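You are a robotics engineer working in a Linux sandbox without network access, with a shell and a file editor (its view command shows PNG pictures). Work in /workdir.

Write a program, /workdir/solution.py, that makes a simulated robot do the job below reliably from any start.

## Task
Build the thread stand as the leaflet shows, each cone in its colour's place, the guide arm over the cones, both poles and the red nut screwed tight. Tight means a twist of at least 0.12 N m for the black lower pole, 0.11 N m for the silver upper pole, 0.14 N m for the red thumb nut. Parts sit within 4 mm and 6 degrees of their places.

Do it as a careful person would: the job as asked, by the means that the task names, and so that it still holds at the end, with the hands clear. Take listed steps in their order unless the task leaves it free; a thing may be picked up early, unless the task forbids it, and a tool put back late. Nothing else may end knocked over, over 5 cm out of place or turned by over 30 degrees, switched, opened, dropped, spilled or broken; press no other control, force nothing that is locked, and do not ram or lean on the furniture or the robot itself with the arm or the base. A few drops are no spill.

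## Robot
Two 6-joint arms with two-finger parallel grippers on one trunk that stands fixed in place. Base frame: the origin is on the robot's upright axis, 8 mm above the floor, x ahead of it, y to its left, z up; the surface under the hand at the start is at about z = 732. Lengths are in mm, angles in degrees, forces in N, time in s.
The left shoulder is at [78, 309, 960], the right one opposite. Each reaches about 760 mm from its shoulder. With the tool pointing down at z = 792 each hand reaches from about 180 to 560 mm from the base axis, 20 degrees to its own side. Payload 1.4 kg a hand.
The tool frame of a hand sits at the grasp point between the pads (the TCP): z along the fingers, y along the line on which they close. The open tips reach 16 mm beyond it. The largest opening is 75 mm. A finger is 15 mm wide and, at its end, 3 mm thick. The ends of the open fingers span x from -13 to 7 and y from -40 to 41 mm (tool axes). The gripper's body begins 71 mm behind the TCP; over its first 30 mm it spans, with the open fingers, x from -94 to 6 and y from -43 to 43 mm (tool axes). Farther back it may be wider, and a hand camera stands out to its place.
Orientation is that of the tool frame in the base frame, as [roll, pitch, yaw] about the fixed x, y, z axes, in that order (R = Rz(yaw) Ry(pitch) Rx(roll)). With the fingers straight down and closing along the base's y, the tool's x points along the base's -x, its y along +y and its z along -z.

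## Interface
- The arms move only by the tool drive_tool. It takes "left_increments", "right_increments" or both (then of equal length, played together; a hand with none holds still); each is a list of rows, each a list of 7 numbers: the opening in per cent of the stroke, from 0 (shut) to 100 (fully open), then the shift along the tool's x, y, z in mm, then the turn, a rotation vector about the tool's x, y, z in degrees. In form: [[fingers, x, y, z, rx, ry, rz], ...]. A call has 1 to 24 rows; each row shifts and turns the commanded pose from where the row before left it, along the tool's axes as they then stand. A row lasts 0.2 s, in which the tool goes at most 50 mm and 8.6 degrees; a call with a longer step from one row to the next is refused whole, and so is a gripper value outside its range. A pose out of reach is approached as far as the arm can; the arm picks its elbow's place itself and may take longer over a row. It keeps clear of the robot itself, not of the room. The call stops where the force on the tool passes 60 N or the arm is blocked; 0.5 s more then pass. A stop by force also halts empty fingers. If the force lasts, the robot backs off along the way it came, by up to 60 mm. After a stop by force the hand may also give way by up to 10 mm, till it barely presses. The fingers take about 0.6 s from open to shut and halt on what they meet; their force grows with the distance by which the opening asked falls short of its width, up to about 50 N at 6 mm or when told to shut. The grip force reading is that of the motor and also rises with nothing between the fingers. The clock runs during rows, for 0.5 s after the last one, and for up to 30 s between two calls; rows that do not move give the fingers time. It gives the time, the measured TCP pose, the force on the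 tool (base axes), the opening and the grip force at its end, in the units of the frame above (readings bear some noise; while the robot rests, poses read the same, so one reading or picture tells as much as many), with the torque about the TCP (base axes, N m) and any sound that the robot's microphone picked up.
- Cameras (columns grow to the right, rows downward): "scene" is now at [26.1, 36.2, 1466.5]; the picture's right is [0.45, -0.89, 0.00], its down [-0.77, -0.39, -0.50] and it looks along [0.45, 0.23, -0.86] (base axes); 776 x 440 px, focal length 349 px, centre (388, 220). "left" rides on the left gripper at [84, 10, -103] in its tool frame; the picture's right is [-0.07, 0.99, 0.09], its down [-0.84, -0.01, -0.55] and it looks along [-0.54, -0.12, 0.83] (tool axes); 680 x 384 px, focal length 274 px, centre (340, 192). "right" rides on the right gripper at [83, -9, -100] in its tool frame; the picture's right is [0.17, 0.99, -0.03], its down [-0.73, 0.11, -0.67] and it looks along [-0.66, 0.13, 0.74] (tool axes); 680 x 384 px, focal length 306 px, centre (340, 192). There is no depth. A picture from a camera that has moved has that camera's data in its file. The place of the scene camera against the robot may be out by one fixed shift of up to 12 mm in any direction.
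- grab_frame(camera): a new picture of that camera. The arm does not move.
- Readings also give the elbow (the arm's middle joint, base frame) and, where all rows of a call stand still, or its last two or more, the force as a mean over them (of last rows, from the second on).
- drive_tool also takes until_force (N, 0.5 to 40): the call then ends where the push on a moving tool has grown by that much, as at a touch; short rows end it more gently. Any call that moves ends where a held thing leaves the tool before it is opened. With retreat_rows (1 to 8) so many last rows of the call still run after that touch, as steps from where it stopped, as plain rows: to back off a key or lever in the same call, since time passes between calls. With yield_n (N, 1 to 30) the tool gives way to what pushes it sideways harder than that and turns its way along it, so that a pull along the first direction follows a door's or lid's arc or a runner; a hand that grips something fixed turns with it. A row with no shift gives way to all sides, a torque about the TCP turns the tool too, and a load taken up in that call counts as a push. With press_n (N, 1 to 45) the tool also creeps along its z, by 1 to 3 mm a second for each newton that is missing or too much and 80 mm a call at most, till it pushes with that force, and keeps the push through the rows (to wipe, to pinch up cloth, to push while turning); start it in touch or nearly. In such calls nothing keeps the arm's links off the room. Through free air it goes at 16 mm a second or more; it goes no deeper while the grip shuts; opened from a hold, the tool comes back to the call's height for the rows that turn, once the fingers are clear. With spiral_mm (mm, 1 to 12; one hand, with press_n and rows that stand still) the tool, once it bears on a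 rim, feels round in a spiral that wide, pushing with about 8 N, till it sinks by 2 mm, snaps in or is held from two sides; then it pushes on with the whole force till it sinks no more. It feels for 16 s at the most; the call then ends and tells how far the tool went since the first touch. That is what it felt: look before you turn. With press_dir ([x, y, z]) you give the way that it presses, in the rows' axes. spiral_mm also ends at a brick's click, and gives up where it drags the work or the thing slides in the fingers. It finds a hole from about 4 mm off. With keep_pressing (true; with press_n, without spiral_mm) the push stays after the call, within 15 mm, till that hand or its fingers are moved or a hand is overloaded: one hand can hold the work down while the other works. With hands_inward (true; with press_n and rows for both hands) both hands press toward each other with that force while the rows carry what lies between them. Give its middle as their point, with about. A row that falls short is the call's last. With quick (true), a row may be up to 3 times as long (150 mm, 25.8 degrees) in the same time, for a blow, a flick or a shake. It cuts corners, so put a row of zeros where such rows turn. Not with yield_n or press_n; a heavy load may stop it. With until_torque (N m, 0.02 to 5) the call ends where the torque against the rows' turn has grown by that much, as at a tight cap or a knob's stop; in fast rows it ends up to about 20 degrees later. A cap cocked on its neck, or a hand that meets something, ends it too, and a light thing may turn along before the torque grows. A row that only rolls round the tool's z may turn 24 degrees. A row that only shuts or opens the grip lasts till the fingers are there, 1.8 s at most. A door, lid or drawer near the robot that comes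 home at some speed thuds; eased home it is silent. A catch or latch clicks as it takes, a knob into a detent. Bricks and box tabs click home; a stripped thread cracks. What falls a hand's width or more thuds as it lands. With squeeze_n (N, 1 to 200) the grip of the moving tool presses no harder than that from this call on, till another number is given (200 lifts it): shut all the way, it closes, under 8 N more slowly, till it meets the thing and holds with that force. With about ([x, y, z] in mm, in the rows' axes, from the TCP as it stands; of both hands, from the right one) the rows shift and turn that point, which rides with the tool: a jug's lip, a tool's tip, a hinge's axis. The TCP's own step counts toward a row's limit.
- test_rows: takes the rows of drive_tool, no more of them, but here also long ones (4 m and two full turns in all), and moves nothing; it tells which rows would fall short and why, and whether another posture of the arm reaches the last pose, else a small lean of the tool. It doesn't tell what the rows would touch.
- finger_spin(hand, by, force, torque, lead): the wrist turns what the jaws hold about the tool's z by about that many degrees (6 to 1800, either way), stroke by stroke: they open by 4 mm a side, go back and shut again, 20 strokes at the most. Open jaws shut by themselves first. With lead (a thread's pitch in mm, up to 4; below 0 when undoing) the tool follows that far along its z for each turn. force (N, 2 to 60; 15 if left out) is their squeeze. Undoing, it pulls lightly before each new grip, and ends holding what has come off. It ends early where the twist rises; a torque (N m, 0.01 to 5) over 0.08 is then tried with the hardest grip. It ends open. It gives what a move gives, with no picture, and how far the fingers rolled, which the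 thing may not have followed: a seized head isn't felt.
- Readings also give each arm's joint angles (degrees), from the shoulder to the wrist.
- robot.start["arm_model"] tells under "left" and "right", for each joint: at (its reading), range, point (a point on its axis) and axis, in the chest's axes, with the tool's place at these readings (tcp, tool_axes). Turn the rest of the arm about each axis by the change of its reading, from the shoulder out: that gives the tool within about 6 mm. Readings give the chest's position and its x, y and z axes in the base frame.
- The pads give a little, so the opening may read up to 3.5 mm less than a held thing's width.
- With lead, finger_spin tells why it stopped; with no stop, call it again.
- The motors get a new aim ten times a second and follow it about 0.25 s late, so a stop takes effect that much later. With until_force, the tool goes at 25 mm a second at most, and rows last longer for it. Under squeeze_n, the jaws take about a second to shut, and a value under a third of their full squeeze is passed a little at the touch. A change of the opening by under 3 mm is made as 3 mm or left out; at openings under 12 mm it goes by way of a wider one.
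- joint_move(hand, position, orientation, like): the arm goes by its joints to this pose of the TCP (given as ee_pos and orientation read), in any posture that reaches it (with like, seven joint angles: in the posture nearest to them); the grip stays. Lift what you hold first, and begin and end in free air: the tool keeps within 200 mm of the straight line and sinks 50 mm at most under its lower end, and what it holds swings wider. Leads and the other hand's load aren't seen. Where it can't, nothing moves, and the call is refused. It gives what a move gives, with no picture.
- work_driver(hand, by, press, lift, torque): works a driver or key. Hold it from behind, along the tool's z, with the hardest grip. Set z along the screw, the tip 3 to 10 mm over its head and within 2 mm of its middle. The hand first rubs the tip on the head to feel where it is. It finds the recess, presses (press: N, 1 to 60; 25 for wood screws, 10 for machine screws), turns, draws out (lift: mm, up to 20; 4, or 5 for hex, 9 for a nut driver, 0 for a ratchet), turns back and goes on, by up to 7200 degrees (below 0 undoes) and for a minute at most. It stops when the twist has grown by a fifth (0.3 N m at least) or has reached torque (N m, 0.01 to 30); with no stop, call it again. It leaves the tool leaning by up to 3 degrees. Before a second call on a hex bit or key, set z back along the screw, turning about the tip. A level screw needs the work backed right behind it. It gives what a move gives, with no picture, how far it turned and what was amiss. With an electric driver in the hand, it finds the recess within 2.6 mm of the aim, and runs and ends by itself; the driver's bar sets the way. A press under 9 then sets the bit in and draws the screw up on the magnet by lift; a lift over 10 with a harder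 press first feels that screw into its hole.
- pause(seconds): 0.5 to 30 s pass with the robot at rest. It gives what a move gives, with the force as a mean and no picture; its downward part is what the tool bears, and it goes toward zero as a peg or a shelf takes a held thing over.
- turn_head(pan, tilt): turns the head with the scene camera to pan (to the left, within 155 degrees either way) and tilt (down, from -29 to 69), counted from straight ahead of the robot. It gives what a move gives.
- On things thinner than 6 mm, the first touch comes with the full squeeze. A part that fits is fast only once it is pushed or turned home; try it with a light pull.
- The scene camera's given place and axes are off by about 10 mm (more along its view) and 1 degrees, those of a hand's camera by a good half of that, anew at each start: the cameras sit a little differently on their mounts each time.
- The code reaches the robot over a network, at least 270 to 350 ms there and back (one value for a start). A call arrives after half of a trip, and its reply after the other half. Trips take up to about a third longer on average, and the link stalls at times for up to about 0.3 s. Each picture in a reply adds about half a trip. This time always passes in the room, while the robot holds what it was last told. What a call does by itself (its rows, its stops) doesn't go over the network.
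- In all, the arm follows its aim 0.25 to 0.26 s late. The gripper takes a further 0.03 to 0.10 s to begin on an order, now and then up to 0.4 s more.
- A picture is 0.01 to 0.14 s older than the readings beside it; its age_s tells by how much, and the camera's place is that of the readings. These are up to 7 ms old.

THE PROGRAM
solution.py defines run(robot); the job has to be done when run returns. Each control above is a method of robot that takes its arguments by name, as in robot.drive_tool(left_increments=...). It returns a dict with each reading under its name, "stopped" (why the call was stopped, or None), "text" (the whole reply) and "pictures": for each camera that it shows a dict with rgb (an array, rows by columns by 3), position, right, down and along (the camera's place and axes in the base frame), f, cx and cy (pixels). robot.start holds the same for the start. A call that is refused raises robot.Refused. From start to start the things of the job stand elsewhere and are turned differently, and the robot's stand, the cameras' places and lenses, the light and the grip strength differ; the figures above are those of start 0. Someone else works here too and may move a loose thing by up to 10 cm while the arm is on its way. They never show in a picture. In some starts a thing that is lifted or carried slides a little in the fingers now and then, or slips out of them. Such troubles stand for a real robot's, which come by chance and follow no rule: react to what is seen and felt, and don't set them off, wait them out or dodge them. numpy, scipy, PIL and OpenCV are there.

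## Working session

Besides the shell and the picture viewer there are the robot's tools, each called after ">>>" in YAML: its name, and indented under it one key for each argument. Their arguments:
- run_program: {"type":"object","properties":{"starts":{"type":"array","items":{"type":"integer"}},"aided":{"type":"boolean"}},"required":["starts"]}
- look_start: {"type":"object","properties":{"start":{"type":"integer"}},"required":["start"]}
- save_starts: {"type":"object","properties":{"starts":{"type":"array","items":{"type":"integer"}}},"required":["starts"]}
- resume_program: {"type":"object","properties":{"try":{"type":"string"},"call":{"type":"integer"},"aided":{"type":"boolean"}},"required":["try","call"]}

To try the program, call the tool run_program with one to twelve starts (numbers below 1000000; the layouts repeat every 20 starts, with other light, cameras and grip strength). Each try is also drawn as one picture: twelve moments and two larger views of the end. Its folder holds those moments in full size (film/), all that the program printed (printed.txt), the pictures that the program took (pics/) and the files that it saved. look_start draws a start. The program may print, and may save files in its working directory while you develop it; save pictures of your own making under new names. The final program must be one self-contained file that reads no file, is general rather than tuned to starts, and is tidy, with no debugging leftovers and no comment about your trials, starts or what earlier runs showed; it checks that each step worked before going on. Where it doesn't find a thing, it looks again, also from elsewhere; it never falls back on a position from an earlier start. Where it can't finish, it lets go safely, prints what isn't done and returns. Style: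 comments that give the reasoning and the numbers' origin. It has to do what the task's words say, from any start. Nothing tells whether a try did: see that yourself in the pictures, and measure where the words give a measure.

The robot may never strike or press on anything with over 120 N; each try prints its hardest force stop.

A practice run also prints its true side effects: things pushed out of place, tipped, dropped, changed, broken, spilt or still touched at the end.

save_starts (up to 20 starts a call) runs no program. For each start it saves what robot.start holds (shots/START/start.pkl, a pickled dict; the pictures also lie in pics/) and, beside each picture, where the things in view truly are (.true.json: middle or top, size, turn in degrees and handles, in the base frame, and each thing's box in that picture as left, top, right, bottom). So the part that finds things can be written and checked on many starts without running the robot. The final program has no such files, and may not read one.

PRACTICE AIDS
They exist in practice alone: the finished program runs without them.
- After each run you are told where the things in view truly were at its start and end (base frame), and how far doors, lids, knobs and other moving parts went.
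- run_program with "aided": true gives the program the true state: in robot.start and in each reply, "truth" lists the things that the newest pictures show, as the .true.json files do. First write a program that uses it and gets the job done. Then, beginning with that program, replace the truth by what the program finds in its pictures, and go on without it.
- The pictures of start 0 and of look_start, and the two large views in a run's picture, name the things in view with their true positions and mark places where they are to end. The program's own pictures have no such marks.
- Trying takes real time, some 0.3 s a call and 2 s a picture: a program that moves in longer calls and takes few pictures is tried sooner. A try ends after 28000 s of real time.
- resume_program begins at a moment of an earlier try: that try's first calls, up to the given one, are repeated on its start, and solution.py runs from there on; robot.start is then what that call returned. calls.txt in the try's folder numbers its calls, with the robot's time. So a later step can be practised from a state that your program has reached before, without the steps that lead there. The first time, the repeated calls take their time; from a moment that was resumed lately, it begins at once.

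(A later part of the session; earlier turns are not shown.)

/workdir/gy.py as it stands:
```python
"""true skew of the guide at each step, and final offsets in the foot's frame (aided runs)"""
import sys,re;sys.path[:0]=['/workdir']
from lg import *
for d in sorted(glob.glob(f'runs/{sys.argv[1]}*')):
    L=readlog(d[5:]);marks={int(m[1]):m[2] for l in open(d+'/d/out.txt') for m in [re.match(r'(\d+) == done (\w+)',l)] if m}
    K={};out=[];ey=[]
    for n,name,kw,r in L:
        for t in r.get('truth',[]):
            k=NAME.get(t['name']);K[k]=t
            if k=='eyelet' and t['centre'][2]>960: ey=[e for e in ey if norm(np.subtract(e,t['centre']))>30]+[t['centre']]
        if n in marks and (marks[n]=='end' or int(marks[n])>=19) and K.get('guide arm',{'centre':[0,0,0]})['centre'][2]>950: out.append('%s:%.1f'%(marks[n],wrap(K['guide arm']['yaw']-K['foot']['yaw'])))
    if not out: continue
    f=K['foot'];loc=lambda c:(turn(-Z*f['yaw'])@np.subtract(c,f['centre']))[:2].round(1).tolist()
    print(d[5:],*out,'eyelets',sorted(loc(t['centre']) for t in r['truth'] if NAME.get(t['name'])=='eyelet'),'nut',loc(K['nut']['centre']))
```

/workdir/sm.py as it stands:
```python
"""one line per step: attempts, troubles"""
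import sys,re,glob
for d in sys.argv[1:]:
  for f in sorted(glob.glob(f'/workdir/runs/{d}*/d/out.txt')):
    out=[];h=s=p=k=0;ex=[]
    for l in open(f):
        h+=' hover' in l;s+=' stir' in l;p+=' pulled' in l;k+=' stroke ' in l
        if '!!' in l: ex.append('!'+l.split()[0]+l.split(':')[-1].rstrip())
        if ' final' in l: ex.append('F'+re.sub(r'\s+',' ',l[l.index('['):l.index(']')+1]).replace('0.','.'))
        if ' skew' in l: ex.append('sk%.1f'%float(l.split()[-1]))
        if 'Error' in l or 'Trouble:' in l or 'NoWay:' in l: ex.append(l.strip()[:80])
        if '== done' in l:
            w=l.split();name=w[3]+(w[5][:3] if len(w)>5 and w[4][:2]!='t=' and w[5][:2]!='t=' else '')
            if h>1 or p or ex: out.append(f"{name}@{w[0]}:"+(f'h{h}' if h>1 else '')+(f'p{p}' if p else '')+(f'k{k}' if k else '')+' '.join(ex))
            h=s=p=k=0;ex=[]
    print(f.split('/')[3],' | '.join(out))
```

>>> run_program:
  starts: [134,136,137,7,129,200,202,204]
  aided: true

```text
start 134: the program ran to its end; ended at 2267 s after 1233 calls; force stops 0; side effects: none; picture: runs/027_start134/film.png
truly, at the start (base frame, mm): steel spindle middle [463.0, -120.0, 802.0], turned 57.0 degrees; black cone dish middle [400.0, 579.0, 749.0], turned -41.0 degrees; white cone centre middle [359.0, 279.0, 755.0], turned -6.0 degrees; teal thread cone middle [523.0, 342.0, 794.0], turned 151.0 degrees; steel spindle middle [462.0, -169.0, 802.0], turned -26.0 degrees; black cone dish middle [543.0, 527.0, 749.0], turned -122.0 degrees; white cone centre middle [419.0, 303.0, 755.0], turned 40.0 degrees; cream thread cone middle [655.0, 365.0, 794.0], turned -108.0 degrees; steel spindle middle [460.0, -218.0, 802.0], turned 67.0 degrees; black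 cone dish middle [644.0, 472.0, 749.0], turned 171.0 degrees; white cone centre middle [667.0, 655.0, 755.0], turned 145.0 degrees; orange thread cone middle [371.0, 421.0, 794.0], turned -132.0 degrees; green guide arm middle [387.0, 95.0, 750.0], turned -78.0 degrees; pink thread eyelet middle [388.0, -48.0, 747.0], turned 61.0 degrees; pink thread eyelet middle [584.0, -29.0, 747.0], turned -73.0 degrees; pink thread eyelet middle [608.0, -309.0, 747.0], turned 32.0 degrees
truly, at the end (base frame, mm): black cone dish middle [650.0, 68.0, 769.0], turned -71.0 degrees; teal thread cone middle [522.0, 180.0, 818.0], turned 139.0 degrees; black cone dish middle [584.0, 125.0, 769.0], turned -114.0 degrees; cream thread cone middle [586.0, 125.0, 818.0], turned -109.0 degrees; black cone dish middle [520.0, 181.0, 769.0], turned 150.0 degrees; orange thread cone middle [650.0, 66.0, 818.0], turned -144.0 degrees; green guide arm middle [609.0, 153.0, 1005.0], turned -40.0 degrees; pink thread eyelet middle [651.0, 69.0, 1002.0], turned 90.0 degrees; pink thread eyelet middle [585.0, 124.0, 1002.0], turned -55.0 degrees; pink thread eyelet middle [520.0, 180.0, 1002.0], turned 75.0 degrees; black lower pole middle [634.0, 182.0, 837.0], turned -139.0 degrees; silver upper pole middle [634.0, 182.0, 959.0], turned -117.0 degrees; red thumb nut middle [634.0, 182.0, 1023.0], turned -107.0 degrees
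built

start 136: the program ran to its end; ended at 2306 s after 1302 calls; force stops 0; side effects: none; picture: runs/027_start136/film.png
truly, at the start (base frame, mm): steel spindle middle [406.0, -237.0, 796.0], turned 84.0 degrees; black cone dish middle [458.0, 491.0, 746.0], turned 2.0 degrees; white cone centre middle [321.0, 210.0, 751.0], turned 70.0 degrees; teal thread cone middle [474.0, 324.0, 789.0], turned -180.0 degrees; steel spindle middle [401.0, -284.0, 796.0], turned 19.0 degrees; black cone dish middle [555.0, 508.0, 746.0], turned -103.0 degrees; white cone centre middle [498.0, 259.0, 751.0], turned -35.0 degrees; cream thread cone middle [593.0, 172.0, 789.0], turned -53.0 degrees; steel spindle middle [396.0, -331.0, 796.0], turned -53.0 degrees; black cone dish middle [565.0, 389.0, 746.0], turned -118.0 degrees; white cone centre middle [571.0, 278.0, 751.0], turned -170.0 degrees; orange thread cone middle [349.0, 359.0, 789.0], turned -83.0 degrees; green guide arm middle [308.0, 3.0, 747.0], turned -95.0 degrees; pink thread eyelet middle [301.0, 1.0, 749.0], turned 31.0 degrees; pink thread eyelet middle [431.0, -440.0, 744.0], turned 84.0 degrees; pink thread eyelet middle [352.0, -146.0, 744.0], turned 129.0 degrees
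truly, at the end (base frame, mm): black cone dish middle [502.0, -44.0, 764.0], turned -51.0 degrees; teal thread cone middle [507.0, 40.0, 812.0], turned 140.0 degrees; black cone dish middle [507.0, 39.0, 764.0], turned -146.0 degrees; cream thread cone middle [500.0, -43.0, 812.0], turned -76.0 degrees; black cone dish middle [496.0, -128.0, 764.0], turned -131.0 degrees; orange thread cone middle [497.0, -128.0, 812.0], turned -156.0 degrees; green guide arm middle [537.0, -47.0, 992.0], turned -94.0 degrees; pink thread eyelet middle [508.0, 39.0, 989.0], turned 33.0 degrees; pink thread eyelet middle [496.0, -126.0, 989.0], turned 131.0 degrees; pink thread eyelet middle [502.0, -44.0, 989.0], turned 136.0 degrees; black lower pole middle [573.0, -49.0, 830.0], turned 124.0 degrees; silver upper pole middle [573.0, -49.0, 947.0], turned 145.0 degrees; red thumb nut middle [573.0, -49.0, 1009.0], turned -64.0 degrees; green rivet tray middle [442.0, 672.0, 742.0], turned -92.0 degrees; red ankle cap middle [482.0, 647.0, 746.0], turned -92.0 degrees; parts rack middle [401.0, -308.0, 760.0], turned -96.0 degrees
built

start 137: the program ran to its end; ended at 2305 s after 1333 calls; force stops 0; side effects: none; picture: runs/027_start137/film.png
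truly, at the start (base frame, mm): steel spindle middle [481.0, -47.0, 796.0], turned 157.0 degrees; black cone dish middle [420.0, 570.0, 744.0], turned 3.0 degrees; white cone centre middle [471.0, 417.0, 750.0], turned 171.0 degrees; cream thread cone middle [397.0, 414.0, 788.0], turned 84.0 degrees; steel spindle middle [483.0, -94.0, 796.0], turned -171.0 degrees; black cone dish middle [545.0, 663.0, 744.0], turned 176.0 degrees; white cone centre middle [521.0, 520.0, 750.0], turned 61.0 degrees; orange thread cone middle [710.0, 350.0, 788.0], turned 49.0 degrees; steel spindle middle [485.0, -142.0, 796.0], turned 92.0 degrees; black cone dish middle [653.0, 494.0, 744.0], turned -42.0 degrees; white cone centre middle [681.0, 118.0, 750.0], turned -76.0 degrees; teal thread cone middle [555.0, 417.0, 788.0], turned -36.0 degrees; green guide arm middle [376.0, 160.0, 745.0], turned -88.0 degrees; pink thread eyelet middle [484.0, -303.0, 743.0], turned 118.0 degrees; pink thread eyelet middle [366.0, 72.0, 743.0], turned 16.0 degrees; pink thread eyelet middle [451.0, 22.0, 743.0], turned 100.0 degrees
truly, at the end (base frame, mm): black cone dish middle [543.0, 106.0, 764.0], turned -49.0 degrees; cream thread cone middle [546.0, 274.0, 811.0], turned 62.0 degrees; black cone dish middle [545.0, 189.0, 764.0], turned 134.0 degrees; orange thread cone middle [544.0, 189.0, 811.0], turned 37.0 degrees; black cone dish middle [546.0, 274.0, 764.0], turned -13.0 degrees; teal thread cone middle [545.0, 106.0, 811.0], turned -67.0 degrees; green guide arm middle [581.0, 190.0, 995.0], turned -92.0 degrees; pink thread eyelet middle [541.0, 108.0, 992.0], turned -176.0 degrees; pink thread eyelet middle [548.0, 276.0, 992.0], turned 25.0 degrees; pink thread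 eyelet middle [544.0, 192.0, 992.0], turned 87.0 degrees; black lower pole middle [618.0, 189.0, 830.0], turned 72.0 degrees; silver upper pole middle [618.0, 189.0, 949.0], turned -85.0 degrees; red thumb nut middle [618.0, 189.0, 1012.0], turned -167.0 degrees
built

start 7: the program ran to its end; ended at 2346 s after 1270 calls; force stops 0; side effects: none; picture: runs/027_start7/film.png
truly, at the start (base frame, mm): steel spindle middle [485.0, -90.0, 792.0], turned 147.0 degrees; black cone dish middle [636.0, 295.0, 739.0], turned 111.0 degrees; white cone centre middle [350.0, 261.0, 745.0], turned -74.0 degrees; teal thread cone middle [551.0, 660.0, 784.0], turned -88.0 degrees; steel spindle middle [489.0, -139.0, 792.0], turned 98.0 degrees; black cone dish middle [489.0, 586.0, 739.0], turned -104.0 degrees; white cone centre middle [570.0, 410.0, 745.0], turned -36.0 degrees; cream thread cone middle [395.0, 503.0, 784.0], turned 148.0 degrees; steel spindle middle [492.0, -187.0, 792.0], turned 179.0 degrees; black cone dish middle [610.0, 497.0, 739.0], turned 148.0 degrees; white cone centre middle [458.0, 328.0, 745.0], turned -137.0 degrees; orange thread cone middle [489.0, 419.0, 784.0], turned -95.0 degrees; green guide arm middle [397.0, 75.0, 740.0], turned -103.0 degrees; pink thread eyelet middle [410.0, 29.0, 737.0], turned 107.0 degrees; pink thread eyelet middle [338.0, -146.0, 737.0], turned 4.0 degrees; pink thread eyelet middle [636.0, -104.0, 737.0], turned 71.0 degrees
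truly, at the end (base frame, mm): black cone dish middle [481.0, 218.0, 759.0], turned 88.0 degrees; teal thread cone middle [482.0, 216.0, 808.0], turned -129.0 degrees; black cone dish middle [536.0, 152.0, 759.0], turned -86.0 degrees; cream thread cone middle [537.0, 154.0, 808.0], turned 97.0 degrees; black cone dish middle [591.0, 86.0, 759.0], turned 86.0 degrees; orange thread cone middle [592.0, 86.0, 808.0], turned -126.0 degrees; green guide arm middle [565.0, 176.0, 995.0], turned -50.0 degrees; pink thread eyelet middle [536.0, 151.0, 992.0], turned -68.0 degrees; pink thread eyelet middle [591.0, 85.0, 992.0], turned 28.0 degrees; pink thread eyelet middle [482.0, 218.0, 992.0], turned 147.0 degrees; black lower pole middle [594.0, 200.0, 827.0], turned 157.0 degrees; silver upper pole middle [594.0, 200.0, 949.0], turned -32.0 degrees; red thumb nut middle [594.0, 200.0, 1013.0], turned 42.0 degrees
built

start 129: the program ran to its end; ended at 2376 s after 1315 calls; force stops 0; side effects: none; picture: runs/027_start129/film.png
truly, at the start (base frame, mm): steel spindle middle [402.0, -232.0, 792.0], turned 156.0 degrees; black cone dish middle [482.0, 333.0, 741.0], turned -6.0 degrees; white cone centre middle [389.0, 195.0, 747.0], turned -46.0 degrees; teal thread cone middle [399.0, 285.0, 784.0], turned 149.0 degrees; steel spindle middle [428.0, -271.0, 792.0], turned 55.0 degrees; black cone dish middle [499.0, 459.0, 741.0], turned -153.0 degrees; white cone centre middle [450.0, 171.0, 747.0], turned -21.0 degrees; cream thread cone middle [611.0, 352.0, 784.0], turned -34.0 degrees; steel spindle middle [455.0, -310.0, 792.0], turned -60.0 degrees; black cone dish middle [698.0, 483.0, 741.0], turned 43.0 degrees;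 white cone centre middle [338.0, 372.0, 747.0], turned -76.0 degrees; orange thread cone middle [641.0, 248.0, 784.0], turned -106.0 degrees; green guide arm middle [329.0, 43.0, 742.0], turned -94.0 degrees; pink thread eyelet middle [448.0, 50.0, 739.0], turned -179.0 degrees; pink thread eyelet middle [306.0, -66.0, 739.0], turned -136.0 degrees; pink thread eyelet middle [627.0, -187.0, 739.0], turned -50.0 degrees
truly, at the end (base frame, mm): black cone dish middle [506.0, 95.0, 760.0], turned 34.0 degrees; teal thread cone middle [508.0, 94.0, 807.0], turned 128.0 degrees; black cone dish middle [519.0, 13.0, 760.0], turned -175.0 degrees; cream thread cone middle [520.0, 12.0, 807.0], turned -75.0 degrees; black cone dish middle [531.0, -69.0, 760.0], turned 0.0 degrees; orange thread cone middle [532.0, -67.0, 807.0], turned -157.0 degrees; green guide arm middle [554.0, 17.0, 987.0], turned -81.0 degrees; pink thread eyelet middle [531.0, -70.0, 985.0], turned 179.0 degrees; pink thread eyelet middle [519.0, 12.0, 985.0], turned -128.0 degrees; pink thread eyelet middle [506.0, 94.0, 985.0], turned 2.0 degrees; black lower pole middle [590.0, 23.0, 825.0], turned 16.0 degrees; silver upper pole middle [590.0, 23.0, 943.0], turned -93.0 degrees; red thumb nut middle [590.0, 23.0, 1005.0], turned 115.0 degrees
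built

start 200: the program ran to its end; ended at 2249 s after 1330 calls; force stops 0; side effects: none; picture: runs/027_start200/film.png
truly, at the start (base frame, mm): steel spindle middle [493.0, -98.0, 792.0], turned -142.0 degrees; black cone dish middle [275.0, 515.0, 740.0], turned 13.0 degrees; white cone centre middle [302.0, 310.0, 746.0], turned 131.0 degrees; teal thread cone middle [412.0, 394.0, 784.0], turned -138.0 degrees; steel spindle middle [491.0, -145.0, 792.0], turned 8.0 degrees; black cone dish middle [434.0, 552.0, 740.0], turned -176.0 degrees; white cone centre middle [626.0, 305.0, 746.0], turned 83.0 degrees; orange thread cone middle [499.0, 386.0, 784.0], turned 168.0 degrees; steel spindle middle [489.0, -193.0, 792.0], turned -153.0 degrees; black cone dish middle [568.0, 515.0, 740.0], turned 115.0 degrees; white cone centre middle [572.0, 684.0, 746.0], turned 36.0 degrees; cream thread cone middle [337.0, 412.0, 784.0], turned -96.0 degrees; green guide arm middle [390.0, 30.0, 741.0], turned -104.0 degrees; pink thread eyelet middle [638.0, -120.0, 739.0], turned 45.0 degrees; pink thread eyelet middle [440.0, -313.0, 739.0], turned -61.0 degrees; pink thread eyelet middle [288.0, -6.0, 739.0], turned 115.0 degrees
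truly, at the end (base frame, mm): black cone dish middle [464.0, 237.0, 759.0], turned 14.0 degrees; teal thread cone middle [466.0, 237.0, 807.0], turned -169.0 degrees; black cone dish middle [547.0, 90.0, 759.0], turned -160.0 degrees; orange thread cone middle [507.0, 162.0, 807.0], turned 138.0 degrees; black cone dish middle [506.0, 164.0, 759.0], turned 104.0 degrees; cream thread cone middle [547.0, 91.0, 807.0], turned -130.0 degrees; green guide arm middle [537.0, 183.0, 990.0], turned -62.0 degrees; pink thread eyelet middle [465.0, 240.0, 988.0], turned 110.0 degrees; pink thread eyelet middle [505.0, 165.0, 988.0], turned 2.0 degrees; pink thread eyelet middle [544.0, 91.0, 988.0], turned 135.0 degrees; black lower pole middle [569.0, 200.0, 826.0], turned -149.0 degrees; silver upper pole middle [569.0, 200.0, 945.0], turned -72.0 degrees; red thumb nut middle [569.0, 200.0, 1008.0], turned -29.0 degrees; brass rivet cap middle [286.0, 773.0, 741.0], turned -132.0 degrees; brass rivet cap middle [255.0, 801.0, 741.0], turned -132.0 degrees; red ankle cap middle [345.0, 776.0, 741.0], turned -132.0 degrees
built

start 202: the program ran to its end; ended at 2173 s after 1167 calls; force stops 0; side effects: none; picture: runs/027_start202/film.png
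truly, at the start (base frame, mm): steel spindle middle [458.0, -99.0, 795.0], turned 79.0 degrees; black cone dish middle [296.0, 652.0, 744.0], turned -101.0 degrees; white cone centre middle [328.0, 338.0, 750.0], turned 179.0 degrees; teal thread cone middle [536.0, 478.0, 788.0], turned -7.0 degrees; steel spindle middle [487.0, -137.0, 795.0], turned -138.0 degrees; black cone dish middle [372.0, 577.0, 744.0], turned -140.0 degrees; white cone centre middle [287.0, 458.0, 750.0], turned -166.0 degrees; cream thread cone middle [444.0, 474.0, 788.0], turned -55.0 degrees; steel spindle middle [515.0, -175.0, 795.0], turned 152.0 degrees; black cone dish middle [570.0, 625.0, 744.0], turned -147.0 degrees; white cone centre middle [437.0, 362.0, 750.0], turned 143.0 degrees; orange thread cone middle [358.0, 433.0, 788.0], turned 54.0 degrees; green guide arm middle [330.0, 166.0, 745.0], turned 66.0 degrees; pink thread eyelet middle [483.0, 9.0, 743.0], turned 62.0 degrees; pink thread eyelet middle [297.0, -67.0, 743.0], turned -42.0 degrees; pink thread eyelet middle [321.0, 245.0, 743.0], turned -85.0 degrees
truly, at the end (base frame, mm): black cone dish middle [465.0, 99.0, 763.0], turned 176.0 degrees; teal thread cone middle [471.0, 263.0, 811.0], turned -39.0 degrees; black cone dish middle [467.0, 183.0, 763.0], turned 177.0 degrees; cream thread cone middle [468.0, 182.0, 811.0], turned -98.0 degrees; black cone dish middle [470.0, 265.0, 763.0], turned -166.0 degrees; orange thread cone middle [466.0, 99.0, 811.0], turned 2.0 degrees; green guide arm middle [503.0, 181.0, 992.0], turned -91.0 degrees; pink thread eyelet middle [467.0, 182.0, 989.0], turned 10.0 degrees; pink thread eyelet middle [465.0, 99.0, 989.0], turned -3.0 degrees; pink thread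 eyelet middle [469.0, 265.0, 989.0], turned -56.0 degrees; black lower pole middle [540.0, 180.0, 829.0], turned 178.0 degrees; silver upper pole middle [540.0, 180.0, 947.0], turned -84.0 degrees; red thumb nut middle [539.0, 180.0, 1009.0], turned 32.0 degrees
built

start 204: the program ran to its end; ended at 2233 s after 1244 calls; force stops 0; side effects: none; picture: runs/027_start204/film.png
truly, at the start (base frame, mm): steel spindle middle [399.0, -240.0, 807.0], turned -29.0 degrees; black cone dish middle [308.0, 540.0, 756.0], turned -38.0 degrees; white cone centre middle [299.0, 299.0, 762.0], turned 81.0 degrees; teal thread cone middle [388.0, 320.0, 799.0], turned 150.0 degrees; steel spindle middle [397.0, -287.0, 807.0], turned -129.0 degrees; black cone dish middle [454.0, 442.0, 756.0], turned -139.0 degrees; white cone centre middle [390.0, 222.0, 762.0], turned -140.0 degrees; orange thread cone middle [290.0, 366.0, 799.0], turned -27.0 degrees; steel spindle middle [396.0, -334.0, 807.0], turned 7.0 degrees; black cone dish middle [606.0, 488.0, 756.0], turned -72.0 degrees; white cone centre middle [568.0, 202.0, 762.0], turned 106.0 degrees; cream thread cone middle [577.0, 273.0, 799.0], turned -62.0 degrees; green guide arm middle [258.0, 56.0, 757.0], turned -95.0 degrees; pink thread eyelet middle [257.0, -145.0, 755.0], turned 89.0 degrees; pink thread eyelet middle [305.0, -54.0, 755.0], turned 59.0 degrees; pink thread eyelet middle [533.0, -137.0, 755.0], turned -175.0 degrees
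truly, at the end (base frame, mm): black cone dish middle [494.0, -53.0, 775.0], turned -54.0 degrees; teal thread cone middle [459.0, 106.0, 822.0], turned 123.0 degrees; black cone dish middle [476.0, 27.0, 775.0], turned -155.0 degrees; orange thread cone middle [478.0, 28.0, 822.0], turned -125.0 degrees; black cone dish middle [458.0, 107.0, 775.0], turned -121.0 degrees; cream thread cone middle [493.0, -54.0, 822.0], turned -114.0 degrees; green guide arm middle [511.0, 35.0, 1001.0], turned -76.0 degrees; pink thread eyelet middle [495.0, -54.0, 998.0], turned 97.0 degrees; pink thread eyelet middle [477.0, 27.0, 998.0], turned 81.0 degrees; pink thread eyelet middle [457.0, 106.0, 998.0], turned 163.0 degrees; black lower pole middle [546.0, 43.0, 840.0], turned 113.0 degrees; silver upper pole middle [546.0, 43.0, 956.0], turned 150.0 degrees; red thumb nut middle [546.0, 43.0, 1018.0], turned 132.0 degrees; brass rivet cap middle [310.0, 666.0, 757.0], turned -98.0 degrees; brass rivet cap middle [352.0, 660.0, 757.0], turned -98.0 degrees; brass rivet cap middle [316.0, 709.0, 757.0], turned -98.0 degrees
built
```

```bash
cd /workdir; mkdir -p old27; cp -r src core.py old27/; python3 sm.py 027; python3 gy.py 027; grep -c thud runs/027*/d/out.txt
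```

```text
027_start129 5low@231:k11F[.44 .74] | 6spi@288:h2 | 8spi@380:h2 | 10dis@467:h2 | 13cen@588:h2 | 14cen@639:h2 | 18upp@784:h2 | 19upp@879:k11F[.59 .78] | 23gui@1104:sk0.5 | 24nut@1158:k5F[.04 .44 .5 ] | 25gui@1161:sk112.0 | 29nut@1312:F[-.13 .49 .55]
027_start134 5low@238:k12F[.12 .33 .37] | 13cen@547:h2 | 19upp@820:k12F[.05 .46 .41] | 23gui@1023:sk1.2 | 24nut@1073:k5F[.11 .39 .48] | 25gui@1075:sk93.0 | 29nut@1231:F[.25 .27 .38 .32]
027_start136 5low@249:k11F[.08 .15 .2 .23 .2 .05 .16 .21] | 19upp@803:k11F[.06 .16 .27 .3 .06 .21 .26 .16] | 20gui@899:h2!816 the guide arm is no longer where it was | 23gui@1077:sk-1.0 sk0.6 | 24nut@1149:k6F[ .03 -.01 .15 .2 .26 .19 .14 .1 ] F[.11 .13 .05 .1 .28 .42] | 25gui@1151:sk161.0 | 29nut@1300:k1F[ .27 .05 .08 -.01 .14 .23 .14 .14] F[.18 .26 .17 .04 .07 .17 .29 .35]
027_start137 5low@246:k13F[ .13 .16 .17 .11 -.02 .24 .18 .22] | 19upp@824:k13F[.19 .22 .22 .12 .17 .24 .23 .17] | 23gui@1061:sk0.4 | 24nut@1142:k8F[.2 .22 .28 .12 .14 .06 .17 .25] F[.1 .34 .51] | 25gui@1144:sk103.0 | 28eye@1290:h2 | 29nut@1331:k1F[-.07 .27 .25 .15 .13 .09 .04 .18] F[.08 .19 .28 .33]
027_start200 5low@225:k13F[.13 .31 .21 .16 .19 .17 .14 .17] F[.25 .32 .23 .23 .3 .23 .21 .26] | 6spi@267:h2 | 11dis@467:!423 the dish slipped out of the fingers | 12cen@517:h2 | 19upp@841:k13F[.15 .13 .22 .21 .18 .14 .25 .17] F[.22 .16 .23 .25 .16 .12 .25 .21] | 23gui@1049:sk-0.6 sk0.0 | 24nut@1106:k5F[.1 .05 .14 .32 .32] | 25gui@1108:sk105.0 | 26eye@1166:h3 | 27eye@1244:h2 | 29nut@1328:F[ .14 .07 -.01 .13 .23 .26 .23 .13]
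027_start202 5low@222:k13F[.25 .37 .47] | 19upp@771:k13F[.4 .56] | 23gui@1013:sk-0.9 sk1.0 | 24nut@1055:k4F[.08 .33 .47] | 25gui@1057:sk154.0 | 29nut@1165:F[.35 .25 .46 .44]
027_start204 5low@232:k15F[.23 .27 .6 .55] | 18upp@680:h2 | 19upp@783:k14F[.12 .37 .04 .06 .29 .33] | 23gui@1037:sk-0.8 sk1.9 sk1.8 | 24nut@1103:k6F[.12 .08 .32 .24 .31 .24 .25 .2 ] | 25gui@1105:sk116.0 | 28eye@1221:h2 | 29nut@1242:F[.19 .2 .09 .01 .18 .3 .36]
027_start7 5low@202:k11F[.05 .6 .29] | 6spi@256:h2 | 13cen@529:h2 | 15ora@622:h2!572 the orange cone is no longer where it was | 19upp@801:k11F[.27 .29 .43] | 23gui@1025:sk1.6 sk1.3 | 24nut@1087:k7F[.24 .33 .51] | 25gui@1089:sk119.0 | 29nut@1268:F[.08 .21 .3 .29]
027_start129 20:1.0 21:1.0 22:2.0 23:2.0 24:1.0 25:1.0 26:1.0 27:1.0 28:1.0 29:1.0 end:1.0 eyelets [[-82.7, -27.8], [0.3, -26.3], [83.2, -25.8]] nut [-0.7, 45.5]
027_start134 20:1.0 21:1.0 22:2.0 23:2.0 24:1.0 25:1.0 26:1.0 27:1.0 28:1.0 29:1.0 end:1.0 eyelets [[-84.9, -28.8], [0.8, -28.4], [86.7, -26.6]] nut [-0.2, 47.5]
027_start136 20:0.0 21:0.0 22:-1.0 23:1.0 24:0.0 25:0.0 26:0.0 27:0.0 28:0.0 29:0.0 end:0.0 eyelets [[-83.4, -25.9], [-0.2, -26.1], [82.0, -26.3]] nut [-0.1, 45.1]
027_start137 20:0.0 21:0.0 22:0.0 23:0.0 24:-1.0 25:-1.0 26:-1.0 27:-1.0 28:-1.0 29:-1.0 end:-1.0 eyelets [[-86.6, -24.5], [-2.5, -27.0], [81.5, -28.6]] nut [-0.8, 47.0]
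027_start200 20:-1.0 21:0.0 22:0.0 23:0.0 24:-2.0 25:-2.0 26:-2.0 27:-2.0 28:-2.0 29:-2.0 end:-2.0 eyelets [[-86.6, -23.9], [-1.6, -26.8], [82.0, -30.0]] nut [0.1, 46.1]
027_start202 20:-1.0 21:-1.0 22:-1.0 23:1.0 24:0.0 25:0.0 26:0.0 27:0.0 28:0.0 29:0.0 end:0.0 eyelets [[-82.6, -26.4], [0.5, -27.0], [83.5, -27.5]] nut [1.2, 45.0]
027_start204 20:0.0 21:1.0 22:-1.0 23:2.0 24:1.0 25:1.0 26:1.0 27:1.0 28:4.0 29:1.0 end:1.0 eyelets [[-81.3, -27.4], [0.2, -25.7], [83.2, -26.4]] nut [0.2, 45.1]
027_start7 20:1.0 21:2.0 22:3.0 23:2.0 24:1.0 25:1.0 26:1.0 27:1.0 28:1.0 29:1.0 end:1.0 eyelets [[-84.5, -28.1], [1.6, -28.3], [87.5, -27.1]] nut [-0.0, 47.6]
runs/027_start129/d/out.txt:0
runs/027_start134/d/out.txt:0
runs/027_start136/d/out.txt:0
runs/027_start137/d/out.txt:0
runs/027_start200/d/out.txt:0
runs/027_start202/d/out.txt:0
runs/027_start204/d/out.txt:0
runs/027_start7/d/out.txt:0
```

```bash
cd /workdir; ls runs/027_start200/film; cat src/a_geom.py
```

```text
00_0s.png
01_85s.png
02_174s.png
03_426s.png
04_643s.png
05_803s.png
06_1065s.png
07_1356s.png
08_1616s.png
09_1880s.png
10_2064s.png
11_2249s.png
import itertools
from contextlib import suppress
from typing import NamedTuple

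import cv2
import numpy as np
from scipy.spatial import ConvexHull
from scipy.spatial.transform import Rotation

# ----------------------------------------------------------------------------
# Frames. A pose is a 4 x 4 matrix; lengths are in mm and angles in degrees.
# ----------------------------------------------------------------------------
X, Y, Z = np.eye(3)
RAD = np.pi / 180
norm = np.linalg.norm


def unit(v):
    return np.asarray(v, float) / np.maximum(norm(v, axis=-1, keepdims=True), 1e-9)


def turn(vector):
    """The rotation matrix of a rotation vector."""
    return cv2.Rodrigues(np.asarray(vector, float) * RAD)[0]


def turn_of(R):
    """The rotation vector of a rotation matrix."""
    return Rotation.from_matrix(R).as_rotvec() / RAD


def swing(a, b):
    """The shortest rotation vector that takes direction a to direction b."""
    axis = np.cross(a, b)
    if norm(axis) < 1e-9:
        return np.zeros(3) if np.dot(a, b) > 0 else 180 * unit(np.cross(a, X + 0.3 * Y))
    return unit(axis) * np.arctan2(norm(axis), np.dot(a, b)) / RAD


def pose(R=np.eye(3), p=(0, 0, 0)):
    T = np.eye(4)
    T[:3, :3], T[:3, 3] = R, p
    return T


def inv(T):
    return pose(T[:3, :3].T, -T[:3, :3].T @ T[:3, 3])


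def apply(T, points):
    return np.asarray(points, float) @ T[:3, :3].T + T[:3, 3]


def shifted(T, by):
    return pose(T[:3, :3], T[:3, 3] + by)


def turned(T, vector, about):
    R = turn(vector)
    return pose(R, about - R @ about) @ T


def between(A, B, share):
    R = A[:3, :3] @ turn(share * turn_of(A[:3, :3].T @ B[:3, :3]))
    return pose(R, A[:3, 3] + share * (B[:3, 3] - A[:3, 3]))


def apart(A, B):
    """The distance and the angle between two poses."""
    return norm(A[:3, 3] - B[:3, 3]), norm(turn_of(A[:3, :3].T @ B[:3, :3]))


def level(v):
    return np.multiply(v, (1, 1, 0))


def heading(v):
    return np.arctan2(v[1], v[0]) / RAD


def wrap(angle):
    return (angle + 180) % 360 - 180


def tilt_of(T):
    return np.arccos(np.clip(T[2, 2], -1, 1)) / RAD


# ----------------------------------------------------------------------------
# Solids (for clearance and for what hides what) and edges (for the pictures).
# ----------------------------------------------------------------------------
class Round:
    """A truncated cone along z."""

    def __init__(self, r0, z0, r1, z1, x=0.0, y=0.0):
        self.r0, self.z0, self.r1, self.z1, self.at = r0, z0, r1, z1, np.array([x, y, 0.0])
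        self.slope = (r1 - r0) / (z1 - z0)

    def distance(self, P):
        z = np.clip(P[:, 2], self.z0, self.z1)
        side = np.hypot(P[:, 0] - self.at[0], P[:, 1] - self.at[1]) - self.r0 - self.slope * (z - self.z0)
        end = np.maximum(self.z0 - P[:, 2], P[:, 2] - self.z1)
        return np.where((side > 0) & (end > 0), np.hypot(side, end), np.maximum(side, end))

    def hides(self, P, eye, grow):
        """Which of the lines from the points P to the eye pass through the grown solid."""
        D, Q = eye - P, P - self.at
        dz = np.where(np.abs(D[:, 2]) < 1e-9, 1e-9, D[:, 2])
        ta, tb = (self.z0 - grow - Q[:, 2]) / dz, (self.z1 + grow - Q[:, 2]) / dz
        lo, hi = np.maximum(np.minimum(ta, tb), 0), np.minimum(np.maximum(ta, tb), 1)
        r, dr = self.r0 + grow + self.slope * (Q[:, 2] - self.z0), self.slope * dz
        a = D[:, 0] ** 2 + D[:, 1] ** 2 - dr ** 2
        b = Q[:, 0] * D[:, 0] + Q[:, 1] * D[:, 1] - r * dr
        c = Q[:, 0] ** 2 + Q[:, 1] ** 2 - r ** 2
        t = np.array([lo, hi, np.clip(-b / np.maximum(a, 1e-9), lo, hi)])
        return (lo < hi) & ((a * t * t + 2 * b * t + c).min(0) < 0)

    def cloud(self, step):
        """Points all over the surface."""
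        rings = [(r, z) for r, z in np.linspace((self.r0, self.z0), (self.r1, self.z1),
                                                int((self.z1 - self.z0) / step) + 2)]
        rings += [(r, self.z1) for r in np.arange(self.r1 - step, 0, -step)]
        return np.vstack([ring(r, z, max(6, int(2 * np.pi * r / step))) + self.at for r, z in rings])


class Hull:
    """The convex hull of some corners."""

    def __init__(self, corners):
        self.corners = np.asarray(corners, float)
        hull = ConvexHull(self.corners)
        self.faces, self.planes = hull.simplices, np.unique(hull.equations.round(5), axis=0)

    def distance(self, P):
        return (P @ self.planes[:, :3].T + self.planes[:, 3]).max(1)

    def hides(self, P, eye, grow):
        start = P @ self.planes[:, :3].T + self.planes[:, 3] - grow
        rate = (eye - P) @ self.planes[:, :3].T
        rate = np.where(np.abs(rate) < 1e-9, 1e-9, rate)
        t = -start / rate
        return np.where(rate < 0, t, 0).max(1, initial=0) < np.where(rate > 0, t, 1).min(1, initial=1)

    def cloud(self, step):
        points = []
        for a, b, c in self.corners[self.faces]:
            n = int(max(norm(b - a), norm(c - a), norm(c - b)) / step) + 1
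            i, j = np.nonzero(np.add.outer(np.arange(n + 1), np.arange(n + 1)) <= n)
            points.append(a + np.outer(i / n, b - a) + np.outer(j / n, c - a))
        points = np.vstack([self.corners] + points)
        return points[np.unique(np.round(points / step), axis=0, return_index=True)[1]]


def ring(r, z, n):
    a = np.linspace(0, 2 * np.pi, n, endpoint=False)
    return np.stack([r * np.cos(a), r * np.sin(a), np.full(n, float(z))], 1)


def slab(outline, z0, z1):
    return Hull([(x, y, z) for x, y in outline for z in (z0, z1)])


def box(x0, x1, y0, y1, z0, z1):
    return Hull(list(itertools.product((x0, x1), (y0, y1), (z0, z1))))
```

View /workdir/runs/027_start200/film.png

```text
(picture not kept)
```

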